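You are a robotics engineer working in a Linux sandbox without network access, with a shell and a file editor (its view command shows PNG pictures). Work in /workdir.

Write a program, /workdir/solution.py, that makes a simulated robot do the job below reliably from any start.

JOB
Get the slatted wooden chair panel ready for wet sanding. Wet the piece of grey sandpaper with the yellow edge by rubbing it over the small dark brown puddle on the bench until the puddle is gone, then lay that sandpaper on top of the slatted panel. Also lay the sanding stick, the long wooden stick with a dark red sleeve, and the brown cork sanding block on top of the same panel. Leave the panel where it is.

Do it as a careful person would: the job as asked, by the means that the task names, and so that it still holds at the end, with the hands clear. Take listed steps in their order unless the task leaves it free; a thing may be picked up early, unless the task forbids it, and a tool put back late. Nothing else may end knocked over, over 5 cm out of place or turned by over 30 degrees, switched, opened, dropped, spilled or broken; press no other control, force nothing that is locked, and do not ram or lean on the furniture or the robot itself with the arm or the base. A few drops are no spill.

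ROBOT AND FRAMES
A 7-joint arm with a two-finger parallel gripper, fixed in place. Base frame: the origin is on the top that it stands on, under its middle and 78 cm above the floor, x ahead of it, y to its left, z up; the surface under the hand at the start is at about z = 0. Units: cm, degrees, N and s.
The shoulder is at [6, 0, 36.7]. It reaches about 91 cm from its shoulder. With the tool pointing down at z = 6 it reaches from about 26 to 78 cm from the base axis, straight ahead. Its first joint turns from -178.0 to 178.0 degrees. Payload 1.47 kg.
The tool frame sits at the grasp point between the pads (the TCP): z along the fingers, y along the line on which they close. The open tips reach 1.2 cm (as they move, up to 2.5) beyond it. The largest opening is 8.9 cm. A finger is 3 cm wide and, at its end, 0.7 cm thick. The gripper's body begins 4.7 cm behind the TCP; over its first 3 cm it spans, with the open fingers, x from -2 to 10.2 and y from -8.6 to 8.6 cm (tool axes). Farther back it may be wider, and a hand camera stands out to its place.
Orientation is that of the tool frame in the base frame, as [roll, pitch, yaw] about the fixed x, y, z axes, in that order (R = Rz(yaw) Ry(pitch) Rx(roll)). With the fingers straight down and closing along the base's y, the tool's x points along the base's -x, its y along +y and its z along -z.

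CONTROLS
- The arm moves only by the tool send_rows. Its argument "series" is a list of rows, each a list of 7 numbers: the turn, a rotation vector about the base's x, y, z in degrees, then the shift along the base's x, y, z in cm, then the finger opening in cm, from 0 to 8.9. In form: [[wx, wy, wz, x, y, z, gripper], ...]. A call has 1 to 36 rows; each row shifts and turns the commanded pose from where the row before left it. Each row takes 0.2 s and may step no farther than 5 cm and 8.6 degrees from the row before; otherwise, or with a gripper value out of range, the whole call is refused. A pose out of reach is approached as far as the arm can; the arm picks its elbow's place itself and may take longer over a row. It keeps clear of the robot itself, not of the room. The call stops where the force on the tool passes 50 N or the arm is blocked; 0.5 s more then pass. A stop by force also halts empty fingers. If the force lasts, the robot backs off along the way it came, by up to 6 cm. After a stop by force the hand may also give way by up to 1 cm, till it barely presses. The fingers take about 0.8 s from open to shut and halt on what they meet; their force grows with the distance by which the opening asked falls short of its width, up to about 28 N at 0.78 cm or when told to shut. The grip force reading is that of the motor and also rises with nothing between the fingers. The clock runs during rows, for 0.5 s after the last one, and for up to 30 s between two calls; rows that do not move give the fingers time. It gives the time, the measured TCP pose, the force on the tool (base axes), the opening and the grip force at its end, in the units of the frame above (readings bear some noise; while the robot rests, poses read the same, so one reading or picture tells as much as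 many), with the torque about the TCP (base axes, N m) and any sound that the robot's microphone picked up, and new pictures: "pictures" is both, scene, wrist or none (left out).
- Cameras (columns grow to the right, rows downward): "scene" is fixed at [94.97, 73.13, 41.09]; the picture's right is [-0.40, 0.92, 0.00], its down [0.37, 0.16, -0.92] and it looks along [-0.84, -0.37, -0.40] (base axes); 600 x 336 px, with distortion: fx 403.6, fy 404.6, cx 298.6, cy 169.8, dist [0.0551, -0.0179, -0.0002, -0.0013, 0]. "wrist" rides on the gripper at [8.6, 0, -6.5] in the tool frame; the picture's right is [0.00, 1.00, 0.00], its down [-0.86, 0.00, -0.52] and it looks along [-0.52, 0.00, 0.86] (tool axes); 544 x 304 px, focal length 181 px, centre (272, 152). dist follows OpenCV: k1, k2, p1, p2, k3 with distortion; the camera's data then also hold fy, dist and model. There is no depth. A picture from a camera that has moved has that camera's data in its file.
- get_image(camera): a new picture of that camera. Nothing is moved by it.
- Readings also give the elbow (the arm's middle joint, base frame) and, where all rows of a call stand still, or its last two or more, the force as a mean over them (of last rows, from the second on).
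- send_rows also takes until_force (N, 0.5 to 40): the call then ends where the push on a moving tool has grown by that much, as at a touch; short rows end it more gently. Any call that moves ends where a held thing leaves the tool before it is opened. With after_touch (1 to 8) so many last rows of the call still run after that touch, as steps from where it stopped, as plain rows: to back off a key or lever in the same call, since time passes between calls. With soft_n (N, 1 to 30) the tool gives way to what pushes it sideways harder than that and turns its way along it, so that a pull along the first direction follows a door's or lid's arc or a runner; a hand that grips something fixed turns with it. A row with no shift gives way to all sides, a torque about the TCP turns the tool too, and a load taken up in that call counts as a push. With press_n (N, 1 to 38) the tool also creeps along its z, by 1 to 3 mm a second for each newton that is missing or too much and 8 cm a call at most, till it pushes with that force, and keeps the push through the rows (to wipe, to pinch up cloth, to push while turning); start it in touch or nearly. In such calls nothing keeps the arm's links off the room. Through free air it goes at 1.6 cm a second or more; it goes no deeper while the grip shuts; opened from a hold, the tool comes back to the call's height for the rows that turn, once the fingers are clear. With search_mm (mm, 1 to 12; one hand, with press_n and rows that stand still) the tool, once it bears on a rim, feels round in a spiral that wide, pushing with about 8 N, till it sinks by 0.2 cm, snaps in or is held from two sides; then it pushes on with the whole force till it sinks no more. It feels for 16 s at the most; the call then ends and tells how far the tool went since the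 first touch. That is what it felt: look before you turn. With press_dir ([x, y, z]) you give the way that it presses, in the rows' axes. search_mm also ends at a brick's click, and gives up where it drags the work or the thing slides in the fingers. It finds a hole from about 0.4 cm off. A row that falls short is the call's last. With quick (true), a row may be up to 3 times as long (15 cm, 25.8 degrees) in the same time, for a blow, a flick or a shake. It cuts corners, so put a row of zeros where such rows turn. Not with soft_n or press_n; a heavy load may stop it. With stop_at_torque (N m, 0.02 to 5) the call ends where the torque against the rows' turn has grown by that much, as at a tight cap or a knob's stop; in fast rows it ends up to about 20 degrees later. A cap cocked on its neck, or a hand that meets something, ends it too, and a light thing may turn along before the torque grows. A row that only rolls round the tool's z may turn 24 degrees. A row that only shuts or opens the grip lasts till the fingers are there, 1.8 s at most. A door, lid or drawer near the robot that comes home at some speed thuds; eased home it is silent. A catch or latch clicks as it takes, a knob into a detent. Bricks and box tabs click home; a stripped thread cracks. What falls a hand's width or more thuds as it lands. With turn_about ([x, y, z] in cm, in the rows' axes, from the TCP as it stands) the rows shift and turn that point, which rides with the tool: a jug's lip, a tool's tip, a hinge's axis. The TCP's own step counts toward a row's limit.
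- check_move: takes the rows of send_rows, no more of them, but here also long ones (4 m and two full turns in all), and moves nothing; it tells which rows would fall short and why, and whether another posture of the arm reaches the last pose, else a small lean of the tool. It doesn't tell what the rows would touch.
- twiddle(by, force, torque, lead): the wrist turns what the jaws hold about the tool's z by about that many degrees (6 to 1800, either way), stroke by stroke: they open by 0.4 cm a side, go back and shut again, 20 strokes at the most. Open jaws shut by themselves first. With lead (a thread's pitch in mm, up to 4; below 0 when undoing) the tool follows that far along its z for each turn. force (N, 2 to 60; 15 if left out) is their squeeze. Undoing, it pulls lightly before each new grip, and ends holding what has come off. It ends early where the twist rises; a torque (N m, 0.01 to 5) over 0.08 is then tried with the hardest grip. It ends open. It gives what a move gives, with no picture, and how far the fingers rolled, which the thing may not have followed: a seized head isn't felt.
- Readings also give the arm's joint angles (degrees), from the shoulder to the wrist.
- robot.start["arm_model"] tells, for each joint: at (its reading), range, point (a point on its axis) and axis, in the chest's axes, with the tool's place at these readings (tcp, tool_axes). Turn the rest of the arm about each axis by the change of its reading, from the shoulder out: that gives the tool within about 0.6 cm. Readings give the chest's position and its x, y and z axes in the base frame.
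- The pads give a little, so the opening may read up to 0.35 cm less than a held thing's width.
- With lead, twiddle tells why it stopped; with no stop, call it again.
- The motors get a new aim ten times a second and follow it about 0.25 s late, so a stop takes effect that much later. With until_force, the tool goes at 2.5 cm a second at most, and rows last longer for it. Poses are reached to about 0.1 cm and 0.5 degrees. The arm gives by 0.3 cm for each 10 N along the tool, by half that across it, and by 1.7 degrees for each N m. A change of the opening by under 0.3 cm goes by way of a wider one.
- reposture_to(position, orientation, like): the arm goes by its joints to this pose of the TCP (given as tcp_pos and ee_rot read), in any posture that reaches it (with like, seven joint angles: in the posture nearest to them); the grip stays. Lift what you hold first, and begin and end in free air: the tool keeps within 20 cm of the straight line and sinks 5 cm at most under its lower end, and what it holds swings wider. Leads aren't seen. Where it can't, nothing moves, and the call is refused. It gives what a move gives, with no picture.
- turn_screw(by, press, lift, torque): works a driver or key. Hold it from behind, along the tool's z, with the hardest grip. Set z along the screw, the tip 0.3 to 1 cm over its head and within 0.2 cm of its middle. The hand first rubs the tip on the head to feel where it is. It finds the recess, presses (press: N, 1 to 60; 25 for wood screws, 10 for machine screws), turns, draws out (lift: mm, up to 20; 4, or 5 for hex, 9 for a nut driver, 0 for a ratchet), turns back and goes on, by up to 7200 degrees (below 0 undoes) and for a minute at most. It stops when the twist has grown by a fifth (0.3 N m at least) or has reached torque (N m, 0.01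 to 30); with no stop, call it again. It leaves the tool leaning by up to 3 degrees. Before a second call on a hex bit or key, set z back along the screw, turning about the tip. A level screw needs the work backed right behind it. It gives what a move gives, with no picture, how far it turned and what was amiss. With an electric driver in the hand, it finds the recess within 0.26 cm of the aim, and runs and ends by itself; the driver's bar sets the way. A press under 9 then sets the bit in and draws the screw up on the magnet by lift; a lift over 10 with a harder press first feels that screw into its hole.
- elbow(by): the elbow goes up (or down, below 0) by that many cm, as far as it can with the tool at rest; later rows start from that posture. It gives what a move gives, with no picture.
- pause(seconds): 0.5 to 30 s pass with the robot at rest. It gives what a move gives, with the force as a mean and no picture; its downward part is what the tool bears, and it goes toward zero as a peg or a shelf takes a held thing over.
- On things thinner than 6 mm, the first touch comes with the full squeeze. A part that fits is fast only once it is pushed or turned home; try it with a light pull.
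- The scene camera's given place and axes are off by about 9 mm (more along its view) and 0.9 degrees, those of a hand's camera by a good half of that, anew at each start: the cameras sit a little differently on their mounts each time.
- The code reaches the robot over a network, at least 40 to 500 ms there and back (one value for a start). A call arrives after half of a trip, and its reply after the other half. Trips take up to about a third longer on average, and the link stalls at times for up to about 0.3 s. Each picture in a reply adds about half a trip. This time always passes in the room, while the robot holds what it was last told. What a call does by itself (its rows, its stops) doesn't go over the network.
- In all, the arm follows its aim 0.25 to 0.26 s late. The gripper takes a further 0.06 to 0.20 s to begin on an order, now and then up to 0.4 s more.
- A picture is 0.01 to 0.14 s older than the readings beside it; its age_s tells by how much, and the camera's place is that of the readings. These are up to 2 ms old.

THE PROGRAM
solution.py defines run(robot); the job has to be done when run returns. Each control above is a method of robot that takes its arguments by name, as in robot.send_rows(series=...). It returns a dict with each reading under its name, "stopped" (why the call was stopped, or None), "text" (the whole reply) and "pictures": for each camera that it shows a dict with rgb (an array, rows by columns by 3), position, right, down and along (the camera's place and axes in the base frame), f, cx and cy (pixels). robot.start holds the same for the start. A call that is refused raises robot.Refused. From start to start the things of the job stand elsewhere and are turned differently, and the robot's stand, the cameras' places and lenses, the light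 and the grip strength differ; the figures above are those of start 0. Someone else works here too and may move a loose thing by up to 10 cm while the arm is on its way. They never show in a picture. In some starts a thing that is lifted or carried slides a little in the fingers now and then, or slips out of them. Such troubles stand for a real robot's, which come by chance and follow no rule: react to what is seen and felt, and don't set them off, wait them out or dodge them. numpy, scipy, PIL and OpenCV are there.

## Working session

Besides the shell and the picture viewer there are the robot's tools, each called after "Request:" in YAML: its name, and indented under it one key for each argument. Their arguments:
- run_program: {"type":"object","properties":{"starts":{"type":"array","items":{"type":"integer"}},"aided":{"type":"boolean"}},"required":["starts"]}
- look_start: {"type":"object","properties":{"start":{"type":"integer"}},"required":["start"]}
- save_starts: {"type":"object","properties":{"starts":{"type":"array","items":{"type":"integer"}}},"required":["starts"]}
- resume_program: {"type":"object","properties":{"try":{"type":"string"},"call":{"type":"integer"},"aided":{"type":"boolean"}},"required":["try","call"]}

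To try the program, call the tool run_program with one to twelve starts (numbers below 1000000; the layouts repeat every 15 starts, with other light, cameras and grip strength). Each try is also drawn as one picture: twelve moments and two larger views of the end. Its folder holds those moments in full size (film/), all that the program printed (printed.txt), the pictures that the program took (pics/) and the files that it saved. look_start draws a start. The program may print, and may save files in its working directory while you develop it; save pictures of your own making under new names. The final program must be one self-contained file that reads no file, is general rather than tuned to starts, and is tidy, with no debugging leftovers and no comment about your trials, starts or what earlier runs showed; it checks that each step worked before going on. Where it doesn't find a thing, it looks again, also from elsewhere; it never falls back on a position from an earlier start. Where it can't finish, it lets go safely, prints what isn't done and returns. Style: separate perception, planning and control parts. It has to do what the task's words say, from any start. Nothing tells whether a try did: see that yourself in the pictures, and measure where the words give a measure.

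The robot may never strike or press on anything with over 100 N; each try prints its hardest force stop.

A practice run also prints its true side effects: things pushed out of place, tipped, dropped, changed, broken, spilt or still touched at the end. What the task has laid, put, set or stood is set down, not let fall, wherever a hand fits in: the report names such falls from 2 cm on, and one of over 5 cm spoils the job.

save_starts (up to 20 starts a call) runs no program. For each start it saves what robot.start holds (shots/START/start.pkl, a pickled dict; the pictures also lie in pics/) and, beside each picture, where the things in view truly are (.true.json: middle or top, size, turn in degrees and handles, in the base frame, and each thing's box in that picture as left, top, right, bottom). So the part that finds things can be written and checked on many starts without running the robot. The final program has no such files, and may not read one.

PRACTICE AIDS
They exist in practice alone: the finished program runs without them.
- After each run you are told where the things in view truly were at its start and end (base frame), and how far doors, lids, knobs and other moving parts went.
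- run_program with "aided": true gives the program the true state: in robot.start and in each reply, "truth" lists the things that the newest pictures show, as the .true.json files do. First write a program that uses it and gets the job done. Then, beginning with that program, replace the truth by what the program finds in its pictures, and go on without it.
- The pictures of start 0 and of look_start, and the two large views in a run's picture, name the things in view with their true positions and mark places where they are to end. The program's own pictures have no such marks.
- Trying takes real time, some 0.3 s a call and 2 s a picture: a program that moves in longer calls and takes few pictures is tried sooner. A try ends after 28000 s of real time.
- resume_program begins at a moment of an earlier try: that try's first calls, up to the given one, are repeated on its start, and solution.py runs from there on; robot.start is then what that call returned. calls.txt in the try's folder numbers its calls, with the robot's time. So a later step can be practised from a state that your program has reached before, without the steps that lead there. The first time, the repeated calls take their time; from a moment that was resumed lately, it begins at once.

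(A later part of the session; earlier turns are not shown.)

View /workdir/tmp/a.png

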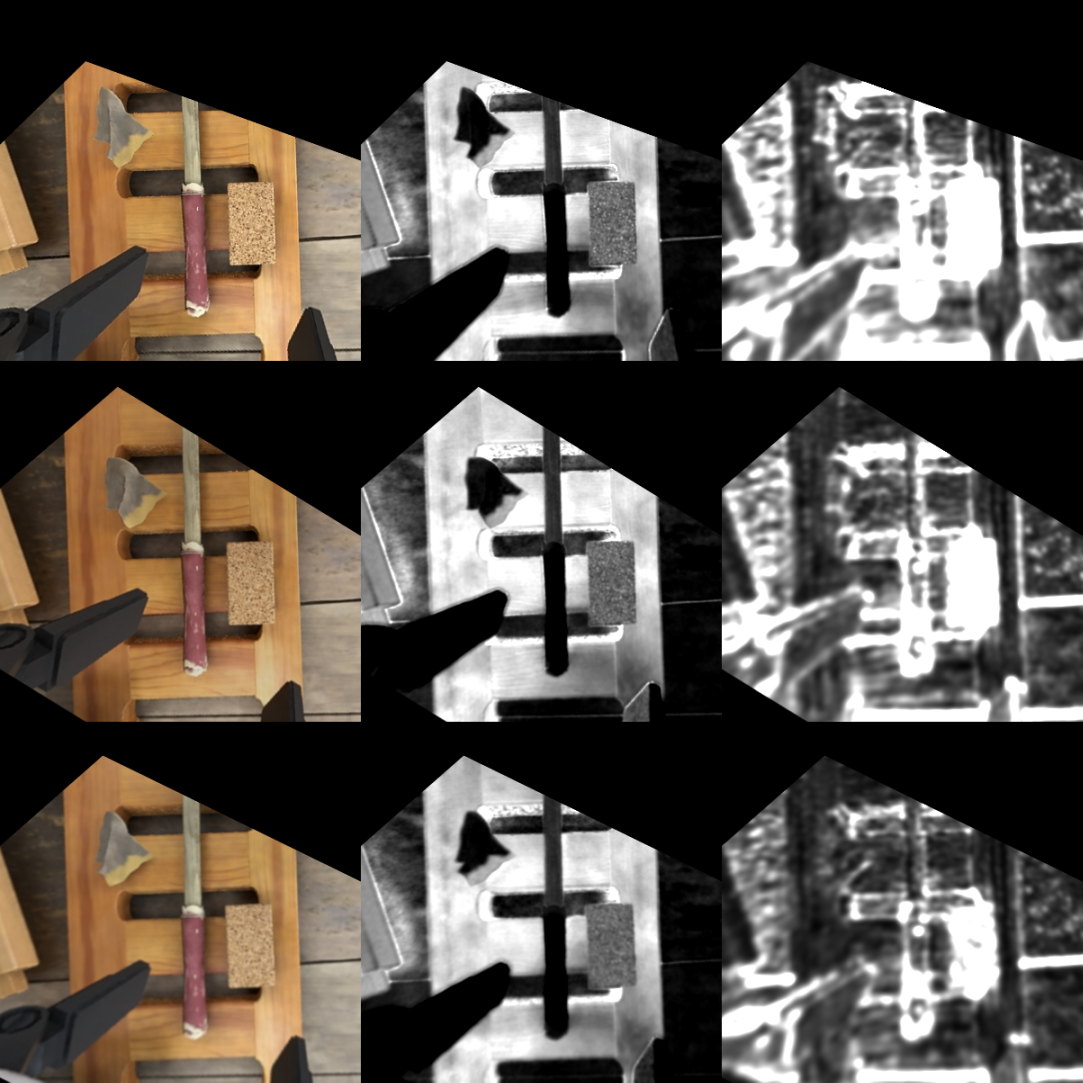

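```bash
cd /workdir; cat build.sh; cat src/a_head.py src/b_geom.py src/c_percept.py
```

```text
#!/bin/bash
cd /workdir
cat src/a_head.py src/b_geom.py src/c_percept.py src/d_plan.py src/e_control.py src/f_job.py > solution.py
for f in "$@"; do cat $f >> solution.py; done
python3 -c "import ast;ast.parse(open('/workdir/solution.py').read())"
"""Wet the sandpaper in the puddle, then lay it, the sanding stick and the cork block on the slatted panel.

Parts: geometry, perception (wrist pictures -> things), planning (things -> poses), control (poses -> rows),
and the job itself.  Lengths are in cm, angles in degrees, forces in N, all in the base frame.
"""
from dataclasses import dataclass, field, replace

import cv2
import numpy as np
from scipy import ndimage, optimize
from scipy.spatial.transform import Rotation

# ---------------------------------------------------------------------------------------------------- geometry

SHOULDER = np.array([6.0, 0.0, 36.7])
UP = np.array([0.0, 0.0, 1.0])
WIDE_OPEN = 8.9
CAMERA_IN_TOOL = np.array([8.6, 0.0, -6.5])
CAMERA_PITCH = 31.0


def wrap(angle, period=360.0):
    return (angle + period / 2) % period - period / 2


def heading(angle):
    return np.array([np.cos(np.radians(angle)), np.sin(np.radians(angle)), 0.0])


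def angle_of(vector):
    return float(np.degrees(np.arctan2(vector[1], vector[0])))


def bearing(point):
    """Direction of a point as seen from the arm's first joint."""
    return angle_of(np.asarray(point)[:2] - SHOULDER[:2])


def radius(point):
    return float(np.linalg.norm(np.asarray(point)[:2] - SHOULDER[:2]))


def at_height(point, z):
    return np.array([point[0], point[1], z], float)


def polar(direction, distance, z=0.0):
    return at_height(SHOULDER + heading(direction) * distance, z)


def gap(a, b):
    """Horizontal distance."""
    return float(np.linalg.norm(np.asarray(a)[:2] - np.asarray(b)[:2]))


def lean_rotation(lean):
    return Rotation.from_rotvec([lean[1], -lean[0], 0.0], degrees=True).as_matrix()


@dataclass(frozen=True)
class Pose:
    """The tool points down with its x (the camera's side) toward yaw; then its tips swing out by the vector lean."""
    pos: np.ndarray
    yaw: float
    lean: np.ndarray = field(default_factory=lambda: np.zeros(3))

    @property
    def axes(self):
        x = heading(self.yaw)
        return lean_rotation(self.lean) @ np.column_stack([x, np.cross(-UP, x), -UP])

    @property
    def twist(self):
        """Yaw counted from the arm's own direction, which is about the last joint's angle."""
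        return wrap(self.yaw - bearing(self.pos))

    def moved(self, shift):
        return replace(self, pos=self.pos + shift)

    def level(self, z):
        return replace(self, pos=at_height(self.pos, z))

    @staticmethod
    def from_reading(reply):
        axes = Rotation.from_euler("xyz", reply["ee_rot"], degrees=True).as_matrix()
        lean = heading(angle_of(axes[:, 2])) * np.degrees(np.arccos(np.clip(-axes[2, 2], -1, 1)))
        return Pose(np.array(reply["tcp_pos"], float), angle_of(lean_rotation(lean).T @ axes[:, 0]), lean)


def tip_depth(opening):
    """How far the fingertips reach beyond the TCP; they swing on links of 5.5 cm."""
    return np.sqrt(5.5 ** 2 - (opening / 2 - 0.9) ** 2) - 3.0


def tip_offset(pose, opening):
    """From the TCP to the middle of the fingertips' lowest edge."""
    x, _, z = pose.axes.T
    return z * tip_depth(opening) - x * 1.5 * np.clip(x[2] / 0.05, -1, 1)


def tips_at(point, yaw, lean, opening):
    pose = Pose(np.asarray(point, float), yaw, lean)
    return pose.moved(-tip_offset(pose, opening))


# -------------------------------------------------------------------------------------------------- perception

PANEL_TOP = 2.7


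def ramp(value, low, high):
    """0 at low, 1 at high, level beyond."""
    return np.clip((value - low) / (high - low), 0.0, 1.0)


def grid(centre, reach, cell, z):
    """A square of points on a level plane; rows run along y, columns along x."""
    ticks = np.arange(-round(reach / cell), round(reach / cell) + 1) * cell
    x, y = np.meshgrid(centre[0] + ticks, centre[1] + ticks)
    return np.dstack([x, y, np.full_like(x, z)])


class HandCamera:
    """What stays the same through a run: the error of the mount (turn, shift) and the bench's tint in its pictures."""

    def __init__(self):
        self.mount = np.zeros(6)
        self.bench_tint = np.array([0.22, -0.02])


class View:
    """One wrist picture, as brightness and two tints: warmth (red over blue) and magenta (both over green)."""

    def __init__(self, picture, camera, opening, with_sheet=False):
        self.picture, self.camera, self.opening, self.with_sheet = picture, camera, opening, with_sheet
        rgb = np.log(cv2.GaussianBlur(picture["rgb"].astype(np.float32), (0, 0), 0.7) + 4)
        red, self.light, blue = cv2.split(rgb)
        self.tint = np.dstack([red - blue, red + blue - 2 * self.light])

    def frame(self, mount=None):
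        mount = self.camera.mount if mount is None else mount
        axes = np.column_stack([self.picture[k] for k in ("right", "down", "along")])
        return self.picture["position"] + axes @ mount[3:], axes @ Rotation.from_rotvec(mount[:3], True).as_matrix()

    def pixels(self, points):
        origin, axes = self.frame()
        local = (points - origin) @ axes
        flat = local[..., :2] / np.maximum(local[..., 2:], 1e-3) * self.picture["f"]
        return np.clip(flat + [self.picture["cx"], self.picture["cy"]], -1e4, 1e4).astype(np.float32)

    def ground(self, pixels, z, mount=None):
        """Where the rays through these pixels meet the height z."""
        origin, axes = self.frame(mount)
        flat = (pixels - [self.picture["cx"], self.picture["cy"]]) / self.picture["f"]
        rays = np.concatenate([flat, np.ones_like(flat[..., :1])], -1) @ axes.T
        return origin + rays * ((z - origin[2]) / np.minimum(rays[..., 2], -1e-3))[..., None]

    def clear(self):
        """1 where the picture shows the room, 0 where it shows the gripper or the sheet in it."""
        mask = np.ones(self.light.shape, np.float32)
        pitch = np.radians(CAMERA_PITCH)
        tool = np.array([[0, 1, 0], [-np.cos(pitch), 0, -np.sin(pitch)], [-np.sin(pitch), 0, np.cos(pitch)]])
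        half, tip = self.opening / 2, tip_depth(self.opening)
        finger = [(x, half + y, tip - z) for x in (-1.7, 1.7) for y, z in ((-0.2, -0.2), (1.0, -0.2), (1.8, 6), (-0.2, 6))]
        knuckle = [(x, y, z) for x in (-1.7, 1.8) for y, z in ((half - 0.3, tip - 4.5), (half + 1.8, tip - 4.5),
                                                               (half / 2 + 4.5, -6), (0, -6))]
        sheet = [(x, y, tip + z) for x, y, z in ((7.5, 1.5, 0), (2, 5.2, 0), (-5, 5.2, 0), (7.5, 0, 0), (-5, 0, -2))]
        for part in (finger, knuckle, sheet) if self.with_sheet else (finger, knuckle):
            for side in (1, -1):
                local = (np.array(part) * [1, side, 1] - CAMERA_IN_TOOL) @ tool.T - self.camera.mount[3:]
                corners = local[:, :2] / local[:, 2:] * self.picture["f"] + [self.picture["cx"], self.picture["cy"]]
                cv2.fillConvexPoly(mask, cv2.convexHull(corners.astype(np.int32)), 0)
        mask[-14:] = 0
        return mask

    def sample(self, image, points):
        pixels = self.pixels(points)
        return cv2.remap(image.astype(np.float32), pixels[..., 0], pixels[..., 1], cv2.INTER_LINEAR)

    def weight(self, points):
        """How well the view shows these points: 0 if hidden, more from close by."""
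        distance = np.linalg.norm(points - self.frame()[0], axis=-1)
        return (self.sample(self.clear(), points) > 0.99) * (30.0 / distance) ** 4

    def cue(self, name):
        """For each pixel, from 0 to 1, how well it fits a material."""
        warmth, magenta = cv2.split(self.tint - self.camera.bench_tint.astype(np.float32))
        return CUES[name](warmth, magenta, self.light - np.percentile(self.light, 70))


CUES = {
    "varnish": lambda warmth, magenta, light: ramp(warmth, 0.25, 0.42) * ramp(magenta, 0.2, 0.1) * ramp(light, -1.2, -0.9),
    "cork": lambda warmth, magenta, light: ramp(warmth - magenta, 0.13, 0.26) * ramp(light, -1.2, -0.9),
    "sleeve": lambda warmth, magenta, light: ramp(magenta, 0.15, 0.35) * ramp(warmth, -0.2, -0.05),
    "olive": lambda warmth, magenta, light: ramp(magenta, -0.02, -0.10) * ramp(warmth, 0.35, 0.2),
    "blue": lambda warmth, magenta, light: ramp(warmth, -0.14, -0.26) * ramp(light, -0.8, -0.5),
    "yellow": lambda warmth, magenta, light: ramp(magenta, -0.05, -0.14) * ramp(light, -0.3, -0.05),
    "puddle": lambda warmth, magenta, light: ramp(warmth, 0.7, 1.1) * ramp(light, -0.4, -0.7),
}


@dataclass(frozen=True)
class Shape:
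    """A thing seen from above: patches (cue, weight, u from, u to, v from, v to) in its own axes, at a height."""
    height: float
    patches: tuple
    period: float
    least_score: float

    @property
    def reach(self):
        return max(np.hypot(max(-u0, u1), max(-v0, v1)) for _, _, u0, u1, v0, v1 in self.patches)

    def kernels(self, yaw, cell):
        points = grid((0, 0), self.reach + cell, cell, 0)
        u, v = points @ heading(yaw), points @ heading(yaw + 90)
        kernels = {}
        for cue, weight, u0, u1, v0, v1 in self.patches:
            cover = ramp(np.minimum(u - u0, u1 - u), -cell / 2, cell / 2) * ramp(np.minimum(v - v0, v1 - v), -cell / 2, cell / 2)
            kernels[cue] = kernels.get(cue, 0) + (weight * cover / cover.sum()).astype(np.float32)
        return kernels


@dataclass(frozen=True)
class Sighting:
    """A shape found with its middle at pos (z: what it rests on) and its u axis toward yaw."""
    shape: Shape
    pos: np.ndarray
    yaw: float
    score: float

    def point(self, u, v=0.0):
        return self.pos + heading(self.yaw) * u + heading(self.yaw + 90) * v

    def local(self, points):
        return (points - self.pos) @ heading(self.yaw), (points - self.pos) @ heading(self.yaw + 90)

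    def covers(self, points, half_length, half_width):
        u, v = self.local(points)
        return (np.abs(u) < half_length) & (np.abs(v) < half_width)


def framed(cue, weight, u0, u1, v0, v1, rim):
    """A patch of a material, with a rim all round where there is none."""
    return ((cue, weight, u0, u1, v0, v1),
            (cue, -weight * 0.3, u0, u1, v1, v1 + rim), (cue, -weight * 0.3, u0, u1, v0 - rim, v0),
            (cue, -weight * 0.2, u1, u1 + rim, v0, v1), (cue, -weight * 0.2, u0 - rim, u0, v0, v1))


PANEL = Shape(PANEL_TOP, tuple(
    [("varnish", 0.15, u - 4.2, u + 4.2, -10, 10) for u in (-19, -6.35, 6.35, 19)]
    + [("varnish", -0.14, u - 1.9, u + 1.9, -9.5, 9.5) for u in (-25.4, -12.7, 0, 12.7, 25.4)]
    + [("varnish", 0.2, -29, 29, v - 3.4, v + 3.4) for v in (-13.8, 13.8)]
    + [("varnish", -0.15, -29, 29, v - 1.5, v + 1.5) for v in (-18.7, 18.7)]), 180, 0.55)
PAPER = Shape(0.3, framed("blue", 0.6, -5.1, 3.5, -3.7, 3.7, 1.5) + framed("yellow", 0.4, 3.6, 5.1, -3.6, 3.6, 1.5), 360, 0.4)
STICK = Shape(1.5, framed("sleeve", 0.7, 2.0, 17.0, -1.1, 1.1, 2.5) + framed("olive", 0.3, -18.3, 0.5, -1.2, 1.2, 1.5), 360, 0.4)
BLOCK = Shape(1.8, framed("cork", 1.0, -5.6, 5.6, -3.2, 3.2, 1.5), 180, 0.6)
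PUDDLE = Shape(0.1, framed("puddle", 1.0, -1.7, 1.7, -1.7, 1.7, 3.0), 1, 0.3)


def top_view(views, cue, points):
    """A cue on a plane, merged over views, with the weight that each point has."""
    weights = [view.weight(points) for view in views]
    total = np.sum(weights, axis=0)
    merged = np.sum([w * view.sample(view.cue(cue), points) for w, view in zip(weights, views)], axis=0)
    return merged / np.maximum(total, 1e-9), total


def best_match(views, shape, centre, reach, cell, yaws, blind):
    points = grid(centre, reach + shape.reach + cell, cell, centre[2] + shape.height)
    maps = {}
    for cue in {patch[0] for patch in shape.patches}:
        values, weight = top_view(views, cue, points)
        maps[cue] = np.where(weight > 0, values * ~blind(points) if blind else values, 0.3).astype(np.float32)
    allowed = np.linalg.norm(points[..., :2] - centre[:2], axis=-1) <= reach
    best = None
    for yaw in yaws:
        score = sum(cv2.filter2D(maps[cue], -1, kernel) for cue, kernel in shape.kernels(yaw, cell).items()) * allowed
        peak = np.unravel_index(score.argmax(), score.shape)
        if best is None or score[peak] > best.score:
            best = Sighting(shape, at_height(points[peak], centre[2]), float(yaw), float(score[peak]))
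    return best


def find(views, shape, centre, reach, blind=None):
    """The best fit of a shape within reach of centre, resting at centre's height; blind(points) marks what to ignore."""
    turn = min(12.0, 70.0 / shape.reach)
    rough = best_match(views, shape, centre, reach, 0.5, np.arange(0, shape.period, turn), blind)
    yaws = rough.yaw + np.linspace(-turn, turn, 13) if shape.period > 1 else [0.0]
    fine = best_match(views, shape, rough.pos, 1.5, 0.15, yaws, blind)
    return fine if fine.score >= shape.least_score else None


def bench_tint(views):
    """The commonest tint among the bright, greyish spots within the arm's reach."""
    points = grid(SHOULDER, 80, 1.0, 0)
    within = np.linalg.norm(points[..., :2] - SHOULDER[:2], axis=-1) < 80
    tints = np.vstack([view.sample(view.tint, points)[
        within & (view.weight(points) > 0) & (view.sample(view.light, points) > np.median(view.light))] for view in views])
    guess = np.array([0.24, -0.02])
    for window in (0.2, 0.12, 0.1, 0.1):
        guess = np.median(tints[np.linalg.norm(tints - guess, axis=1) < window], axis=0)
    return guess


def relief(view, points):
    """The fine pattern of a surface as seen from straight above."""
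    light = view.sample(view.light, points)
    return cv2.GaussianBlur(light, (0, 0), 1.0) - cv2.GaussianBlur(light, (0, 0), 4.0)


def tie_points(first, second, panel):
    """Pixels of two views that show the same spot of the bench or the panel, with that spot's height."""
    cell, half, slack = 0.25, 14, 10
    ties = []
    for z in (0.0, PANEL_TOP):
        points = grid(panel.pos, 70, cell, z)
        usable = (first.weight(points) > 0.02) & (second.weight(points) > 0.02)
        usable &= panel.covers(points, 34, 21) if z else ~panel.covers(points, 32, 19)
        usable = ndimage.minimum_filter(usable, 2 * half + 5, mode="constant")
        a, b = relief(first, points), relief(second, points)
        for row, col in np.argwhere(usable[2 * half:-2 * half:half, 2 * half:-2 * half:half]) * half + 2 * half:
            wide = half + slack
            fit = cv2.matchTemplate(b[row - wide:row + wide + 1, col - wide:col + wide + 1],
                                    a[row - half:row + half + 1, col - half:col + half + 1], cv2.TM_CCOEFF_NORMED)
            top = np.argwhere(fit > fit.max() - 0.1)
            if fit.max() > 0.7 and np.ptp(top, axis=0).max() <= 4 and 0 < top.min() and top.max() < 2 * slack:
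                down, right = np.average(top, axis=0, weights=fit[tuple(top.T)] - fit.max() + 0.1) - slack
                spot = points[row, col]
                ties.append([*first.pixels(spot), *second.pixels(spot + [right * cell, down * cell, 0]), z])
    return np.array(ties).reshape(-1, 5)


def fit_mount(views, panel):
    """The turn and shift of the hand camera on its mount that make the views agree best."""
    pairs = [(a, b, tie_points(a, b, panel)) for k, a in enumerate(views) for b in views[:k]]

    def misfit(mount):
        apart = [(a.ground(t[:, :2], t[:, 4], mount) - b.ground(t[:, 2:4], t[:, 4], mount))[:, :2].ravel()
                 for a, b, t in pairs]
        return np.concatenate(apart + [mount * 0.3])

    return optimize.least_squares(misfit, np.zeros(6), loss="soft_l1", f_scale=0.1).x


def liquid_depth(before, views, site, hidden):
    """How much browner than bare bench each spot round site is.  before shows the bench with the untouched puddle."""
    points = grid(site, 9.0, 0.15, 0.0)
    bare = before.sample(before.tint[..., 0], points)
    puddle = ndimage.binary_dilation(before.sample(before.cue("puddle"), points) > 0.3, iterations=3)
    bare = cv2.inpaint(np.clip(bare * 100 + 100, 0, 255).astype(np.uint8), puddle.astype(np.uint8), 8, cv2.INPAINT_TELEA)
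    depth = np.zeros(bare.shape)
    for view in views:
        shown = (view.weight(points) > 0) & ~hidden(points) & (np.linalg.norm(points - at_height(site, 0), axis=-1) < 9)
        browner = view.sample(view.tint[..., 0], points) - bare / 100.0
        browner = cv2.GaussianBlur(browner - np.median(browner[shown]), (0, 0), 1.0)
        depth = np.maximum(depth, (browner - 0.2) * shown)
    return points, depth
```

```bash
cd /workdir; cat src/d_plan.py src/e_control.py
```

```text
# ---------------------------------------------------------------------------------------------------- planning

ARM_SPAN, WRIST_TO_TCP, WRIST_OFFSET = 64.9, 24.7, 7.6
PINCH_OPENING, LOOSE_OPENING = 4.5, 1.0


@dataclass(frozen=True)
class Item:
    """A thing to be laid on the panel, at spot (u away from the robot, v toward the side that it comes from)."""
    name: str
    shape: Shape
    length: float
    width: float
    spot: tuple


SANDPAPER = Item("sandpaper", PAPER, 10.4, 7.6, (6.35, -8.5))
SANDING_STICK = Item("sanding stick", STICK, 36.6, 2.8, (0.0, 2.0))
SANDING_BLOCK = Item("sanding block", BLOCK, 11.0, 6.2, (-6.35, 10.0))


def in_reach(pose, margin=1.0):
    z = pose.axes[:, 2]
    flange = pose.pos - WRIST_TO_TCP * z - SHOULDER
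    along = flange @ z
    return np.hypot(along, np.linalg.norm(flange - along * z) - WRIST_OFFSET) < ARM_SPAN - margin


def survey_pose(direction, distance=42.0):
    return Pose(polar(direction, distance, 38.0), direction, heading(direction) * CAMERA_PITCH)


def view_pose(point, height=30.0, aside=0.0):
    """A pose that shows point from above, a little over the middle of the picture and so clear of the fingers."""
    direction = bearing(point) + np.degrees(aside / radius(point))
    tilt = float(np.clip((radius(point) - 34) * 1.5, 0, CAMERA_PITCH))
    distance = min(radius(point) + height * np.tan(np.radians(CAMERA_PITCH - tilt - 8)), 76.0)
    pose = Pose(polar(direction, distance, height), direction, heading(direction) * tilt)
    return pose.moved(-pose.axes @ CAMERA_IN_TOOL)


def plan_pinch(sheet, attempt):
    """Fingertips on the sheet just short of its middle, leaning outward as far as the reach demands."""
    direction = bearing(sheet.pos)
    for inward in (1.5, 2.5, 3.5):
        point = sheet.pos - heading(direction) * (inward - 0.7 * (attempt % 2))
        for tilt in range(15, 41):
            pose = tips_at(point, direction, heading(direction) * tilt, PINCH_OPENING + 0.5 * min(attempt, 2))
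            if in_reach(pose):
                return pose
    return None


def clearance(point, obstacles):
    """Distance from a point to the nearest of some boxes (sighting, length, width)."""
    gaps = [np.linalg.norm(np.maximum(np.abs(seen.local(point)) - np.array([length, width]) / 2, 0))
            for seen, length, width in obstacles]
    return min(gaps, default=np.inf)


def plan_grasps(item, seen, obstacles):
    """Grasps across the item, best first: near its middle, upright, and with room for both fingers."""
    yaw = bearing(seen.pos) + wrap(seen.yaw - bearing(seen.pos), 180)
    rated = []
    for along in np.arange(-3.0, 3.1, 1.0):
        middle = seen.pos + heading(yaw) * along
        room = min(clearance(middle + heading(yaw) * x + heading(yaw + 90) * side * (item.width / 2 + 1.2), obstacles)
                   for x in (-1.5, 1.5) for side in (-1, 1))
        for tilt in (0, 10, 20, 30):
            pose = tips_at(middle + UP * 0.4, yaw, heading(yaw) * tilt, item.width)
            if in_reach(pose) and in_reach(pose.moved(UP * 8)):
                rated.append((abs(along) * 0.2 + tilt * 0.04 - min(room, 1.2) * 2, pose))
    return [pose for _, pose in sorted(rated, key=lambda pair: pair[0])]


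def facing_frame(panel, source):
    """The panel with its u axis pointing away from the robot, and the sign of v on the side where source lies."""
    panel = replace(panel, yaw=bearing(panel.pos) + wrap(panel.yaw - bearing(panel.pos), 180))
    return panel, 1.0 if panel.local(source)[1] > 0 else -1.0


def turned_to(grasp, pivot, target, turn):
    """The pose that carries pivot, which rides with the tool at grasp, to target and turns it about the vertical."""
    spin = Rotation.from_euler("z", turn, degrees=True).as_matrix()
    return Pose(target + spin @ (grasp.pos - pivot), grasp.yaw + turn, spin @ grasp.lean)


def plan_set_down(grasp, seen, target, direction):
    """The pose that lays the grasped thing at target along direction, by the smaller turn that the wrist allows."""
    turn = wrap(direction - seen.yaw, 180)
    options = [turned_to(grasp, seen.pos, target, t) for t in (turn, turn - 180 * np.sign(turn))]
    return min(options, key=lambda pose: abs(pose.twist) > 120)


def rub_strokes(start, size):
    """To and fro across the spot under start, in three lanes."""
    ahead, left = heading(start.yaw), heading(start.yaw + 90)
    corners = [(0, 1), (0, -1), (-0.6, -1), (-0.6, 1), (0.6, 1), (0.6, -1), (0, -1), (0, 0)]
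    return [start.moved((ahead * a + left * b) * size) for a, b in corners]


def free_side(site, yaw, obstacles):
    """The level direction across the tool in which the sheet can be slid off site with the most room."""
    return max((heading(yaw + 90), heading(yaw - 90)), key=lambda side: clearance(site + side * 10, obstacles))


# ----------------------------------------------------------------------------------------------------- control

ROW_SHIFT, ROW_TURN, ROWS_PER_CALL = 4.8, 8.2, 36


def blend(a, b, t, around):
    """The pose at share t of the way, on a line or round the first joint; the last joint never passes its stop."""
    pos = a.pos + t * (b.pos - a.pos)
    if around:
        pos = polar(bearing(a.pos) + t * wrap(bearing(b.pos) - bearing(a.pos)),
                    radius(a.pos) + t * (radius(b.pos) - radius(a.pos)), pos[2])
    return Pose(pos, bearing(pos) + a.twist + t * (b.twist - a.twist), a.lean + t * (b.lean - a.lean))


def steps_between(a, b, step, around=False):
    """Turns and shifts, one pair a row, that lead from pose a to pose b."""
    count = max(1, int(np.ceil(np.linalg.norm(b.pos - a.pos) / step)))
    while True:
        poses = [blend(a, b, k / count, around) for k in range(count + 1)]
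        turns = [Rotation.from_matrix(q.axes @ p.axes.T).as_rotvec(degrees=True) for p, q in zip(poses, poses[1:])]
        shifts = np.diff([p.pos for p in poses], axis=0)
        if (np.linalg.norm(turns, axis=1).max() <= ROW_TURN * min(1.0, 0.3 + step / ROW_SHIFT)
                and np.linalg.norm(shifts, axis=1).max() <= ROW_SHIFT):
            return np.hstack([turns, shifts]).tolist()
        count += 1


class Arm:
    """Keeps the commanded pose and turns goals into rows.  Moves return False if something stopped them."""

    def __init__(self, robot):
        self.robot = robot
        self.reply = robot.start
        self.aim = Pose.from_reading(self.reply)
        self.opening = WIDE_OPEN

    @property
    def width(self):
        return self.reply["width"]

    @property
    def tips(self):
        return self.aim.pos + tip_offset(self.aim, self.width)

    def _send(self, rows, goal, **options):
        for first in range(0, len(rows), ROWS_PER_CALL):
            self.reply = self.robot.send_rows(series=rows[first:first + ROWS_PER_CALL], **options)
            if self.reply["stopped"]:
                break
        reached = Pose.from_reading(self.reply)
        on_course = not self.reply["stopped"] and np.linalg.norm(reached.pos - goal.pos) < 1.0
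        self.aim = goal if on_course and "press_n" not in options else reached
        return on_course

    def follow(self, goals, step=4.0, around=False, settle=0, **options):
        steps = [s for a, b in zip([self.aim] + goals, goals) for s in steps_between(a, b, step, around)]
        return self._send([s + [self.opening] for s in steps + [[0.0] * 6] * settle], goals[-1], **options)

    def move(self, goal, **options):
        return self.follow([goal], **options)

    def grip(self, openings, **options):
        """Passes through these openings, one a row, with the tool at rest."""
        self.opening = float(openings[-1])
        return self._send([[0.0] * 6 + [float(o)] for o in openings], self.aim, **options)

    def squeeze(self, **options):
        """Shuts the fingers and waits until they have come to rest."""
        for _ in range(6):
            before = self.width
            self.grip([0.0] * 3, **options)
            if self.reply["grip_force"] > 12 and abs(self.width - before) < 0.1:
                break

    def touch_down(self, depth, force, step=0.3):
        """Sinks by up to depth; tells whether the tool met something."""
        self.move(self.aim.moved(-UP * depth), step=step, until_force=force)
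        return bool(self.reply["stopped"])

    def pause(self, seconds):
        self.reply = self.robot.pause(seconds=seconds)

    def reposture(self, goal):
        """Goes to a pose with the arm in its upright plane and the last joint near the middle of its range."""
        self.reply = self.robot.reposture_to(
            position=goal.pos.tolist(), orientation=Rotation.from_matrix(goal.axes).as_euler("xyz", True).tolist(),
            like=[bearing(goal.pos), -30, 0, 145, 0, 25, 0])
        self.aim = Pose.from_reading(self.reply)
```

```bash
cd /workdir; cat src/f_job.py; cat dev/hook.py; cat dev/ld.py; cat tmp/opt.py; ls dev runs | head -100
```

```text
# --------------------------------------------------------------------------------------------------------- job

ITEMS = (SANDPAPER, SANDING_STICK, SANDING_BLOCK)
SHEET_CARRY = 6.5
CARRY_LIFT = 1.8


class Unfinished(Exception):
    """A step cannot be done."""


class Slipped(Exception):
    """The thing has left the fingers."""


class Job:
    def __init__(self, robot):
        self.arm = Arm(robot)
        self.camera = HandCamera()
        self.first_view = View(robot.start["pictures"]["wrist"], self.camera, WIDE_OPEN)
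        self.panel = self.puddle = self.bare_view = None
        self.side = 1.0
        self.seen = {}
        self.open_steps = ["wipe up the puddle"] + [f"lay the {item.name} on the panel" for item in ITEMS]

    # Looking

    def picture(self, with_sheet=False):
        return View(self.arm.reply["pictures"]["wrist"], self.camera, self.arm.width, with_sheet)

    def look(self, pose):
        """Takes the empty hand to pose, rising first if it is low, and takes a picture there."""
        arm = self.arm
        rise = [arm.aim.level(11.0)] if arm.aim.pos[2] < 9.0 else []
        arm.follow(rise + [pose], around=True, settle=1)
        arm.grip([arm.opening], pictures="wrist")
        return self.picture()

    def on_panel(self, points):
        return self.panel.covers(points, 31.5, 17.7)

    def obstacles(self, but):
        things = [(seen, item.length, item.width) for item, seen in self.seen.items() if item is not but]
        return things + [(self.panel, 62.2, 34.5)]

    def sweep(self, again=False):
        self.arm.opening = WIDE_OPEN
        poses = [survey_pose(d, 52.0) for d in range(105, -106, -35)] if again else map(survey_pose, range(-50, 91, 35))
        return [self.look(pose) for pose in poses]

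    def survey(self):
        self.arm.reposture(survey_pose(float(np.clip(bearing(self.arm.aim.pos), -50, 90))))
        views = []
        for again in (False, True):
            views += self.sweep(again)
            self.camera.bench_tint = bench_tint(views)
            self.panel = find(views, PANEL, at_height(SHOULDER, 0), 75)
            if self.panel:
                break
        else:
            raise Unfinished("the panel was not found")
        self.camera.mount = fit_mount(views + [self.first_view], self.panel)
        self.panel = find(views, PANEL, self.panel.pos, 3) or self.panel
        for item in ITEMS:
            seen = find(views, item.shape, at_height(SHOULDER, 0), 92, self.on_panel)
            if seen:
                self.seen[item] = seen

    def search(self, item, views, centre, reach):
        return find(views, item.shape, at_height(centre, 0), reach, self.on_panel)

    def locate(self, item):
        """Where the item is now, from a view straight above it; looks from elsewhere if it is not where it was."""
        self.arm.opening = WIDE_OPEN
        guess = self.seen[item].pos if item in self.seen else None
        for height, aside in ((28, 0), (36, -8), (30, 8), (28, 0), (34, 0)):
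            if guess is None:
                rough = self.search(item, self.sweep(again=True), SHOULDER, 92)
                if not rough:
                    continue
                guess = rough.pos
            seen = self.search(item, [self.look(view_pose(guess, height, aside))], guess, 18)
            if seen and gap(seen.pos, guess) < 5:
                self.seen[item] = seen
                return seen
            guess = seen.pos if seen else None if aside > 0 else guess
        raise Unfinished(f"the {item.name} was not found")

    def still_there(self, item, pose):
        """A last look from just over the item."""
        seen = self.seen[item]
        now = find([self.look(pose)], seen.shape, seen.pos, 4)
        print("last look", item.name, now and (np.round(seen.local(now.pos), 2), round(now.yaw - seen.yaw), round(now.score, 2)))
        if now is None:
            return False
        along, across = seen.local(now.pos)
        return abs(along) < 2.0 and abs(across) < 0.8 and abs(wrap(now.yaw - seen.yaw, 180)) < 12

    def find_puddle(self):
        """The puddle shines from some sides, so the view in which it is darkest is kept."""
        sheet = self.locate(SANDPAPER)
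        guess, reach = sheet.pos, 30
        for height, aside in ((30, 0), (24, 0), (24, -7), (24, 7), (40, 15), (40, -15)):
            view = self.look(view_pose(guess, height, aside))
            seen = find([view], PUDDLE, guess, reach, self.on_panel)
            if seen and reach < 30 and (self.puddle is None or seen.score > self.puddle.score):
                self.puddle, self.bare_view = seen, view
                if seen.score > 0.75:
                    break
            if seen:
                guess, reach = at_height(seen.pos, 0), 6
        if self.puddle is None:
            raise Unfinished("the puddle was not found")

    # Sandpaper

    def holds(self, item):
        return self.arm.width > (0.05 if item is SANDPAPER else 0.9)

    def carry(self, item, goals, **options):
        done = self.arm.follow(goals, **options)
        if not self.holds(item) or (not done and not self.firm_again(item)):
            raise Slipped
        return done

    def firm_again(self, item):
        self.arm.squeeze()
        return self.holds(item)

    def pinch_sheet(self):
        arm = self.arm
        for attempt in range(6):
            sheet = self.locate(SANDPAPER)
            pinch = plan_pinch(sheet, attempt)
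            if pinch is None:
                raise Unfinished("the sandpaper is out of reach")
            arm.opening = PINCH_OPENING + 0.5 * min(attempt, 2)
            if not self.still_there(SANDPAPER, pinch.moved(UP * 7 - heading(pinch.yaw) * 4)):
                continue
            arm.move(pinch.moved(UP * 2))
            if not arm.touch_down(3.0, 3):
                continue
            press = dict(press_n=7 + 2 * min(attempt, 3), press_dir=[0, 0, -1])
            arm.grip([arm.opening] * 2 + list(np.arange(arm.opening - 1, 0, -1)), **press)
            arm.squeeze(**press)
            arm.move(arm.aim.moved(UP * 3 - heading(pinch.yaw) * 1.5), step=1.5)
            if self.holds(SANDPAPER):
                return pinch
        raise Unfinished("the sandpaper could not be picked up")

    def lower_sheet(self, pinch, point):
        """Sets the pinched sheet down on point, as flat as it lay when it was taken."""
        arm = self.arm
        yaw = bearing(point)
        down = tips_at(point, yaw, heading(yaw) * np.linalg.norm(pinch.lean), 0)
        self.carry(SANDPAPER, [down.level(arm.aim.pos[2]), down.moved(UP * 1.5)], step=3.0, around=True)
        arm.touch_down(2.2, 1.5)
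        if not self.firm_again(SANDPAPER):
            raise Slipped

    def soak(self, side):
        """Slow strokes with the fold loose between the fingers: a squeezed sheet takes up less."""
        arm = self.arm
        start = arm.aim.moved(UP * 0.3)
        arm.grip([LOOSE_OPENING] * 2)
        arm.move(start)
        arm.pause(3)
        arm.follow([start.moved(side * 3), start.moved(-side * 4), start], step=0.35)
        arm.pause(3)
        arm.move(start.moved(side * 8.5), step=0.35)
        arm.move(arm.aim.moved(-UP * 0.15))
        arm.squeeze()

    def wipe_puddle(self, pinch):
        arm, site = self.arm, self.puddle.pos
        side = free_side(site, bearing(site), self.obstacles(SANDPAPER))

        def hidden(points):
            return np.zeros(points.shape[:-1], bool)

        whole = liquid_depth(self.bare_view, [self.bare_view], site, hidden)[1].sum()
        target, least = site, 1.0
        for round_ in range(4):
            self.lower_sheet(pinch, target)
            if round_ == 0 and RUB:
                self.carry(SANDPAPER, rub_strokes(arm.aim, 2.5), step=0.8, press_n=2, press_dir=[0, 0, -1])
            self.soak(side)
            lifted = arm.aim.moved(UP * 5)
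            beside = lifted.moved(at_height(site - arm.tips, 0) + side * 11 - heading(lifted.yaw) * 2)
            self.carry(SANDPAPER, [lifted, beside], step=2.0, settle=1, pictures="both")
            points, depth = liquid_depth(self.bare_view, [self.picture(with_sheet=True)], site, hidden)
            left = depth.sum() / whole
            print("left", round(left, 3), "width", arm.width)
            if round_ >= 1 and (left < 0.03 or left > least - 0.01):
                break
            least = min(least, left)
            patch = ndimage.gaussian_filter(depth, 10)
            target = points[np.unravel_index(patch.argmax(), patch.shape)]
        if left < 0.25:
            self.open_steps.remove("wipe up the puddle")

    def lay_sheet(self, pinch):
        arm = self.arm
        self.carry(SANDPAPER, [arm.aim.moved(UP * (SHEET_CARRY - arm.tips[2]))])
        self.lower_sheet(pinch, self.spot(SANDPAPER))
        arm.grip([1.0, 2.0, 3.0, 4.0, 4.0])
        arm.move(arm.aim.moved(UP * 5), step=1.0)

    # Stick and block

    def spot(self, item):
        return at_height(self.panel.point(item.spot[0], item.spot[1] * self.side), PANEL_TOP)

    def pick(self, item):
        arm = self.arm
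        blocked = 0
        for _ in range(7):
            seen = self.locate(item)
            grasps = plan_grasps(item, seen, self.obstacles(item))
            if not grasps:
                raise Unfinished(f"the {item.name} is out of reach")
            grasp = grasps[blocked % len(grasps)]
            arm.opening = item.width + 1.8
            if not self.still_there(item, grasp.moved(UP * 9)):
                continue
            arm.move(grasp.moved(UP * 3.5))
            if arm.touch_down(3.5, 5, step=0.5):
                blocked += 1
                continue
            arm.squeeze()
            print(item.name, "width", arm.width, arm.reply["grip_force"])
            if self.holds(item):
                return grasp
            arm.grip([item.width + 1.8] * 2)
        raise Unfinished(f"the {item.name} could not be picked up")

    def lay(self, item, grasp):
        arm = self.arm
        down = plan_set_down(grasp, self.seen[item], self.spot(item), self.panel.yaw)
        height = down.pos[2] + CARRY_LIFT
        self.carry(item, [grasp.level(height)], step=1.5)
        print("lifted", arm.reply["contact_force"], arm.reply["moment"])
        self.carry(item, [down.level(height)], step=2.5)
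        touched = arm.touch_down(CARRY_LIFT + 1.0, 5)
        print("set down", touched, arm.aim.pos[2] - down.pos[2], arm.width)
        if not self.holds(item):
            raise Slipped
        arm.grip([arm.width + 0.5, item.width + 1.6, item.width + 1.6])
        arm.move(arm.aim.moved(UP * 5), step=1.5)

    # The whole job

    def do(self):
        self.survey()
        self.find_puddle()
        self.panel, self.side = facing_frame(self.panel, self.puddle.pos)
        for item in ITEMS:
            for _ in range(5):
                try:
                    if item is SANDPAPER:
                        pinch = self.pinch_sheet()
                        if "wipe up the puddle" in self.open_steps:
                            self.wipe_puddle(pinch)
                        self.lay_sheet(pinch)
                    else:
                        self.lay(item, self.pick(item))
                except Slipped:
                    print("slipped", item.name, self.arm.reply["text"])
                    self.seen[item] = replace(self.seen[item], pos=at_height(self.arm.tips, 0))
                    continue
                self.seen[item] = replace(self.seen[item], pos=self.spot(item), yaw=self.panel.yaw)
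                self.arm.opening = WIDE_OPEN
                self.look(view_pose(self.spot(item), 28))
                self.open_steps.remove(f"lay the {item.name} on the panel")
                break
        self.look(view_pose(self.puddle.pos, 24))
        self.look(view_pose(self.panel.pos, 45))


def run(robot):
    job = Job(robot)
    try:
        job.do()
    except Unfinished as trouble:
        print("Stopped:", trouble)
    print("Not done: " + "; ".join(job.open_steps) if job.open_steps else "Done.")


import pickle, traceback
_run = run
class _Spy:
    def __init__(s, robot):
        s._r = robot; s.start = robot.start; s.Refused = robot.Refused; s.n = 0; s.log = open('log.txt', 'w'); s.shots = []
    def __getattr__(s, name):
        f = getattr(s._r, name)
        def call(**k):
            r = f(**k); s.n += 1
            who = [fr.name for fr in traceback.extract_stack() if fr.name not in ('call', '_send', 'follow', 'run', 'do', '<module>')][-3:]
            T = ' '.join('%s%s%s' % (t['name'][-5:], t['centre'], ('y%d t%d' % (t['yaw'], t['tilt'])) if 'yaw' in t else '') for t in r.get('truth', []) if t['name'] in ('grey sandpaper', 'sanding stick', 'sanding block')) if r.get('pictures') else ''
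            s.log.write('%d t%s %s p%s F%s w%s g%s %s %s %s\n' % (s.n, r.get('time_s'), '/'.join(who), r.get('tcp_pos'), r.get('contact_force'), r.get('width'), r.get('grip_force'), str(r.get('stopped') or '')[:90], r.get('sound', ''), T)); s.log.flush()
            if r.get('pictures'): s.shots.append((s.n, who, r['pictures'], r.get('width'), r.get('truth'), r.get('tcp_pos')))
            return r
        return call
def run(robot):
    spy = _Spy(robot); init = Job.__init__; jobs = []
    def spy_init(self, r): init(self, r); jobs.append(self)
    Job.__init__ = spy_init
    try: _run(spy)
    finally:
        Job.__init__ = init; j = jobs[0]
        pickle.dump(dict(shots=spy.shots, start=robot.start['pictures'], mount=j.camera.mount, tint=j.camera.bench_tint,
                         panel=j.panel and (j.panel.pos, j.panel.yaw), puddle=j.puddle and j.puddle.pos, bare=j.bare_view and j.bare_view.picture), open('dump.pkl', 'wb'))
import pickle,sys,numpy as np
exec(''.join(open('/workdir/src/'+f).read() for f in ['a_head.py','b_geom.py','c_percept.py','d_plan.py']),globals())
def load(d):
    D=pickle.load(open('/workdir/runs/'+d+'/dump.pkl','rb'))
    cam=HandCamera(); cam.mount=D['mount']; cam.bench_tint=D['tint']
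    V={s[0]:View(s[2]['wrist'],cam,s[3]) for s in D['shots'] if 'wrist' in s[2]}
    T={s[0]:{t['name']:t for t in (s[4] or [])} for s in D['shots']}
    W={s[0]:s[1] for s in D['shots']}
    panel=Sighting(PANEL,D['panel'][0],D['panel'][1],1)
    return D,cam,V,T,W,panel
RUB=True
dev:
base.py
data.py
e1.py
e10.py
e11.py
e12.py
e13.py
e14.py
e2.py
e3.py
e4.py
e5.py
e6.py
e7.py
e8.py
e9.py
hook.py
ld.py
mont.py
od.py
ortho.py
res.py
t1.py
x1.py
x2.py
x3.py
x4.py
xa.py
xb.py
xh.py
y1.py
y2.py
y3.py
y4.py
ya.py
yh.py

runs:
002_start0
003_start0
004_start0
005_start0
006_start0
007_start0
008_start0
009_start0
010_start0
011_start0
012_start0
013_start0
014_start1
014_start13
014_start14
014_start15
014_start2
014_start3
014_start4
014_start5
014_start6
014_start7
014_start8
014_start9
015_start19
015_start2
015_start3
015_start4
015_start5
015_start8
016_start0
016_start4
016_start8
016_start9
017_start0
018_start0
019_start0
020_start0
021_start180
021_start195
021_start210
021_start225
021_start240
021_start255
021_start270
021_start285
021_start300
021_start315
021_start330
021_start345
022_start240
022_start255
022_start270
022_start285
022_start300
022_start315
022_start330
022_start345
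023_start240
023_start255
023_start270
```

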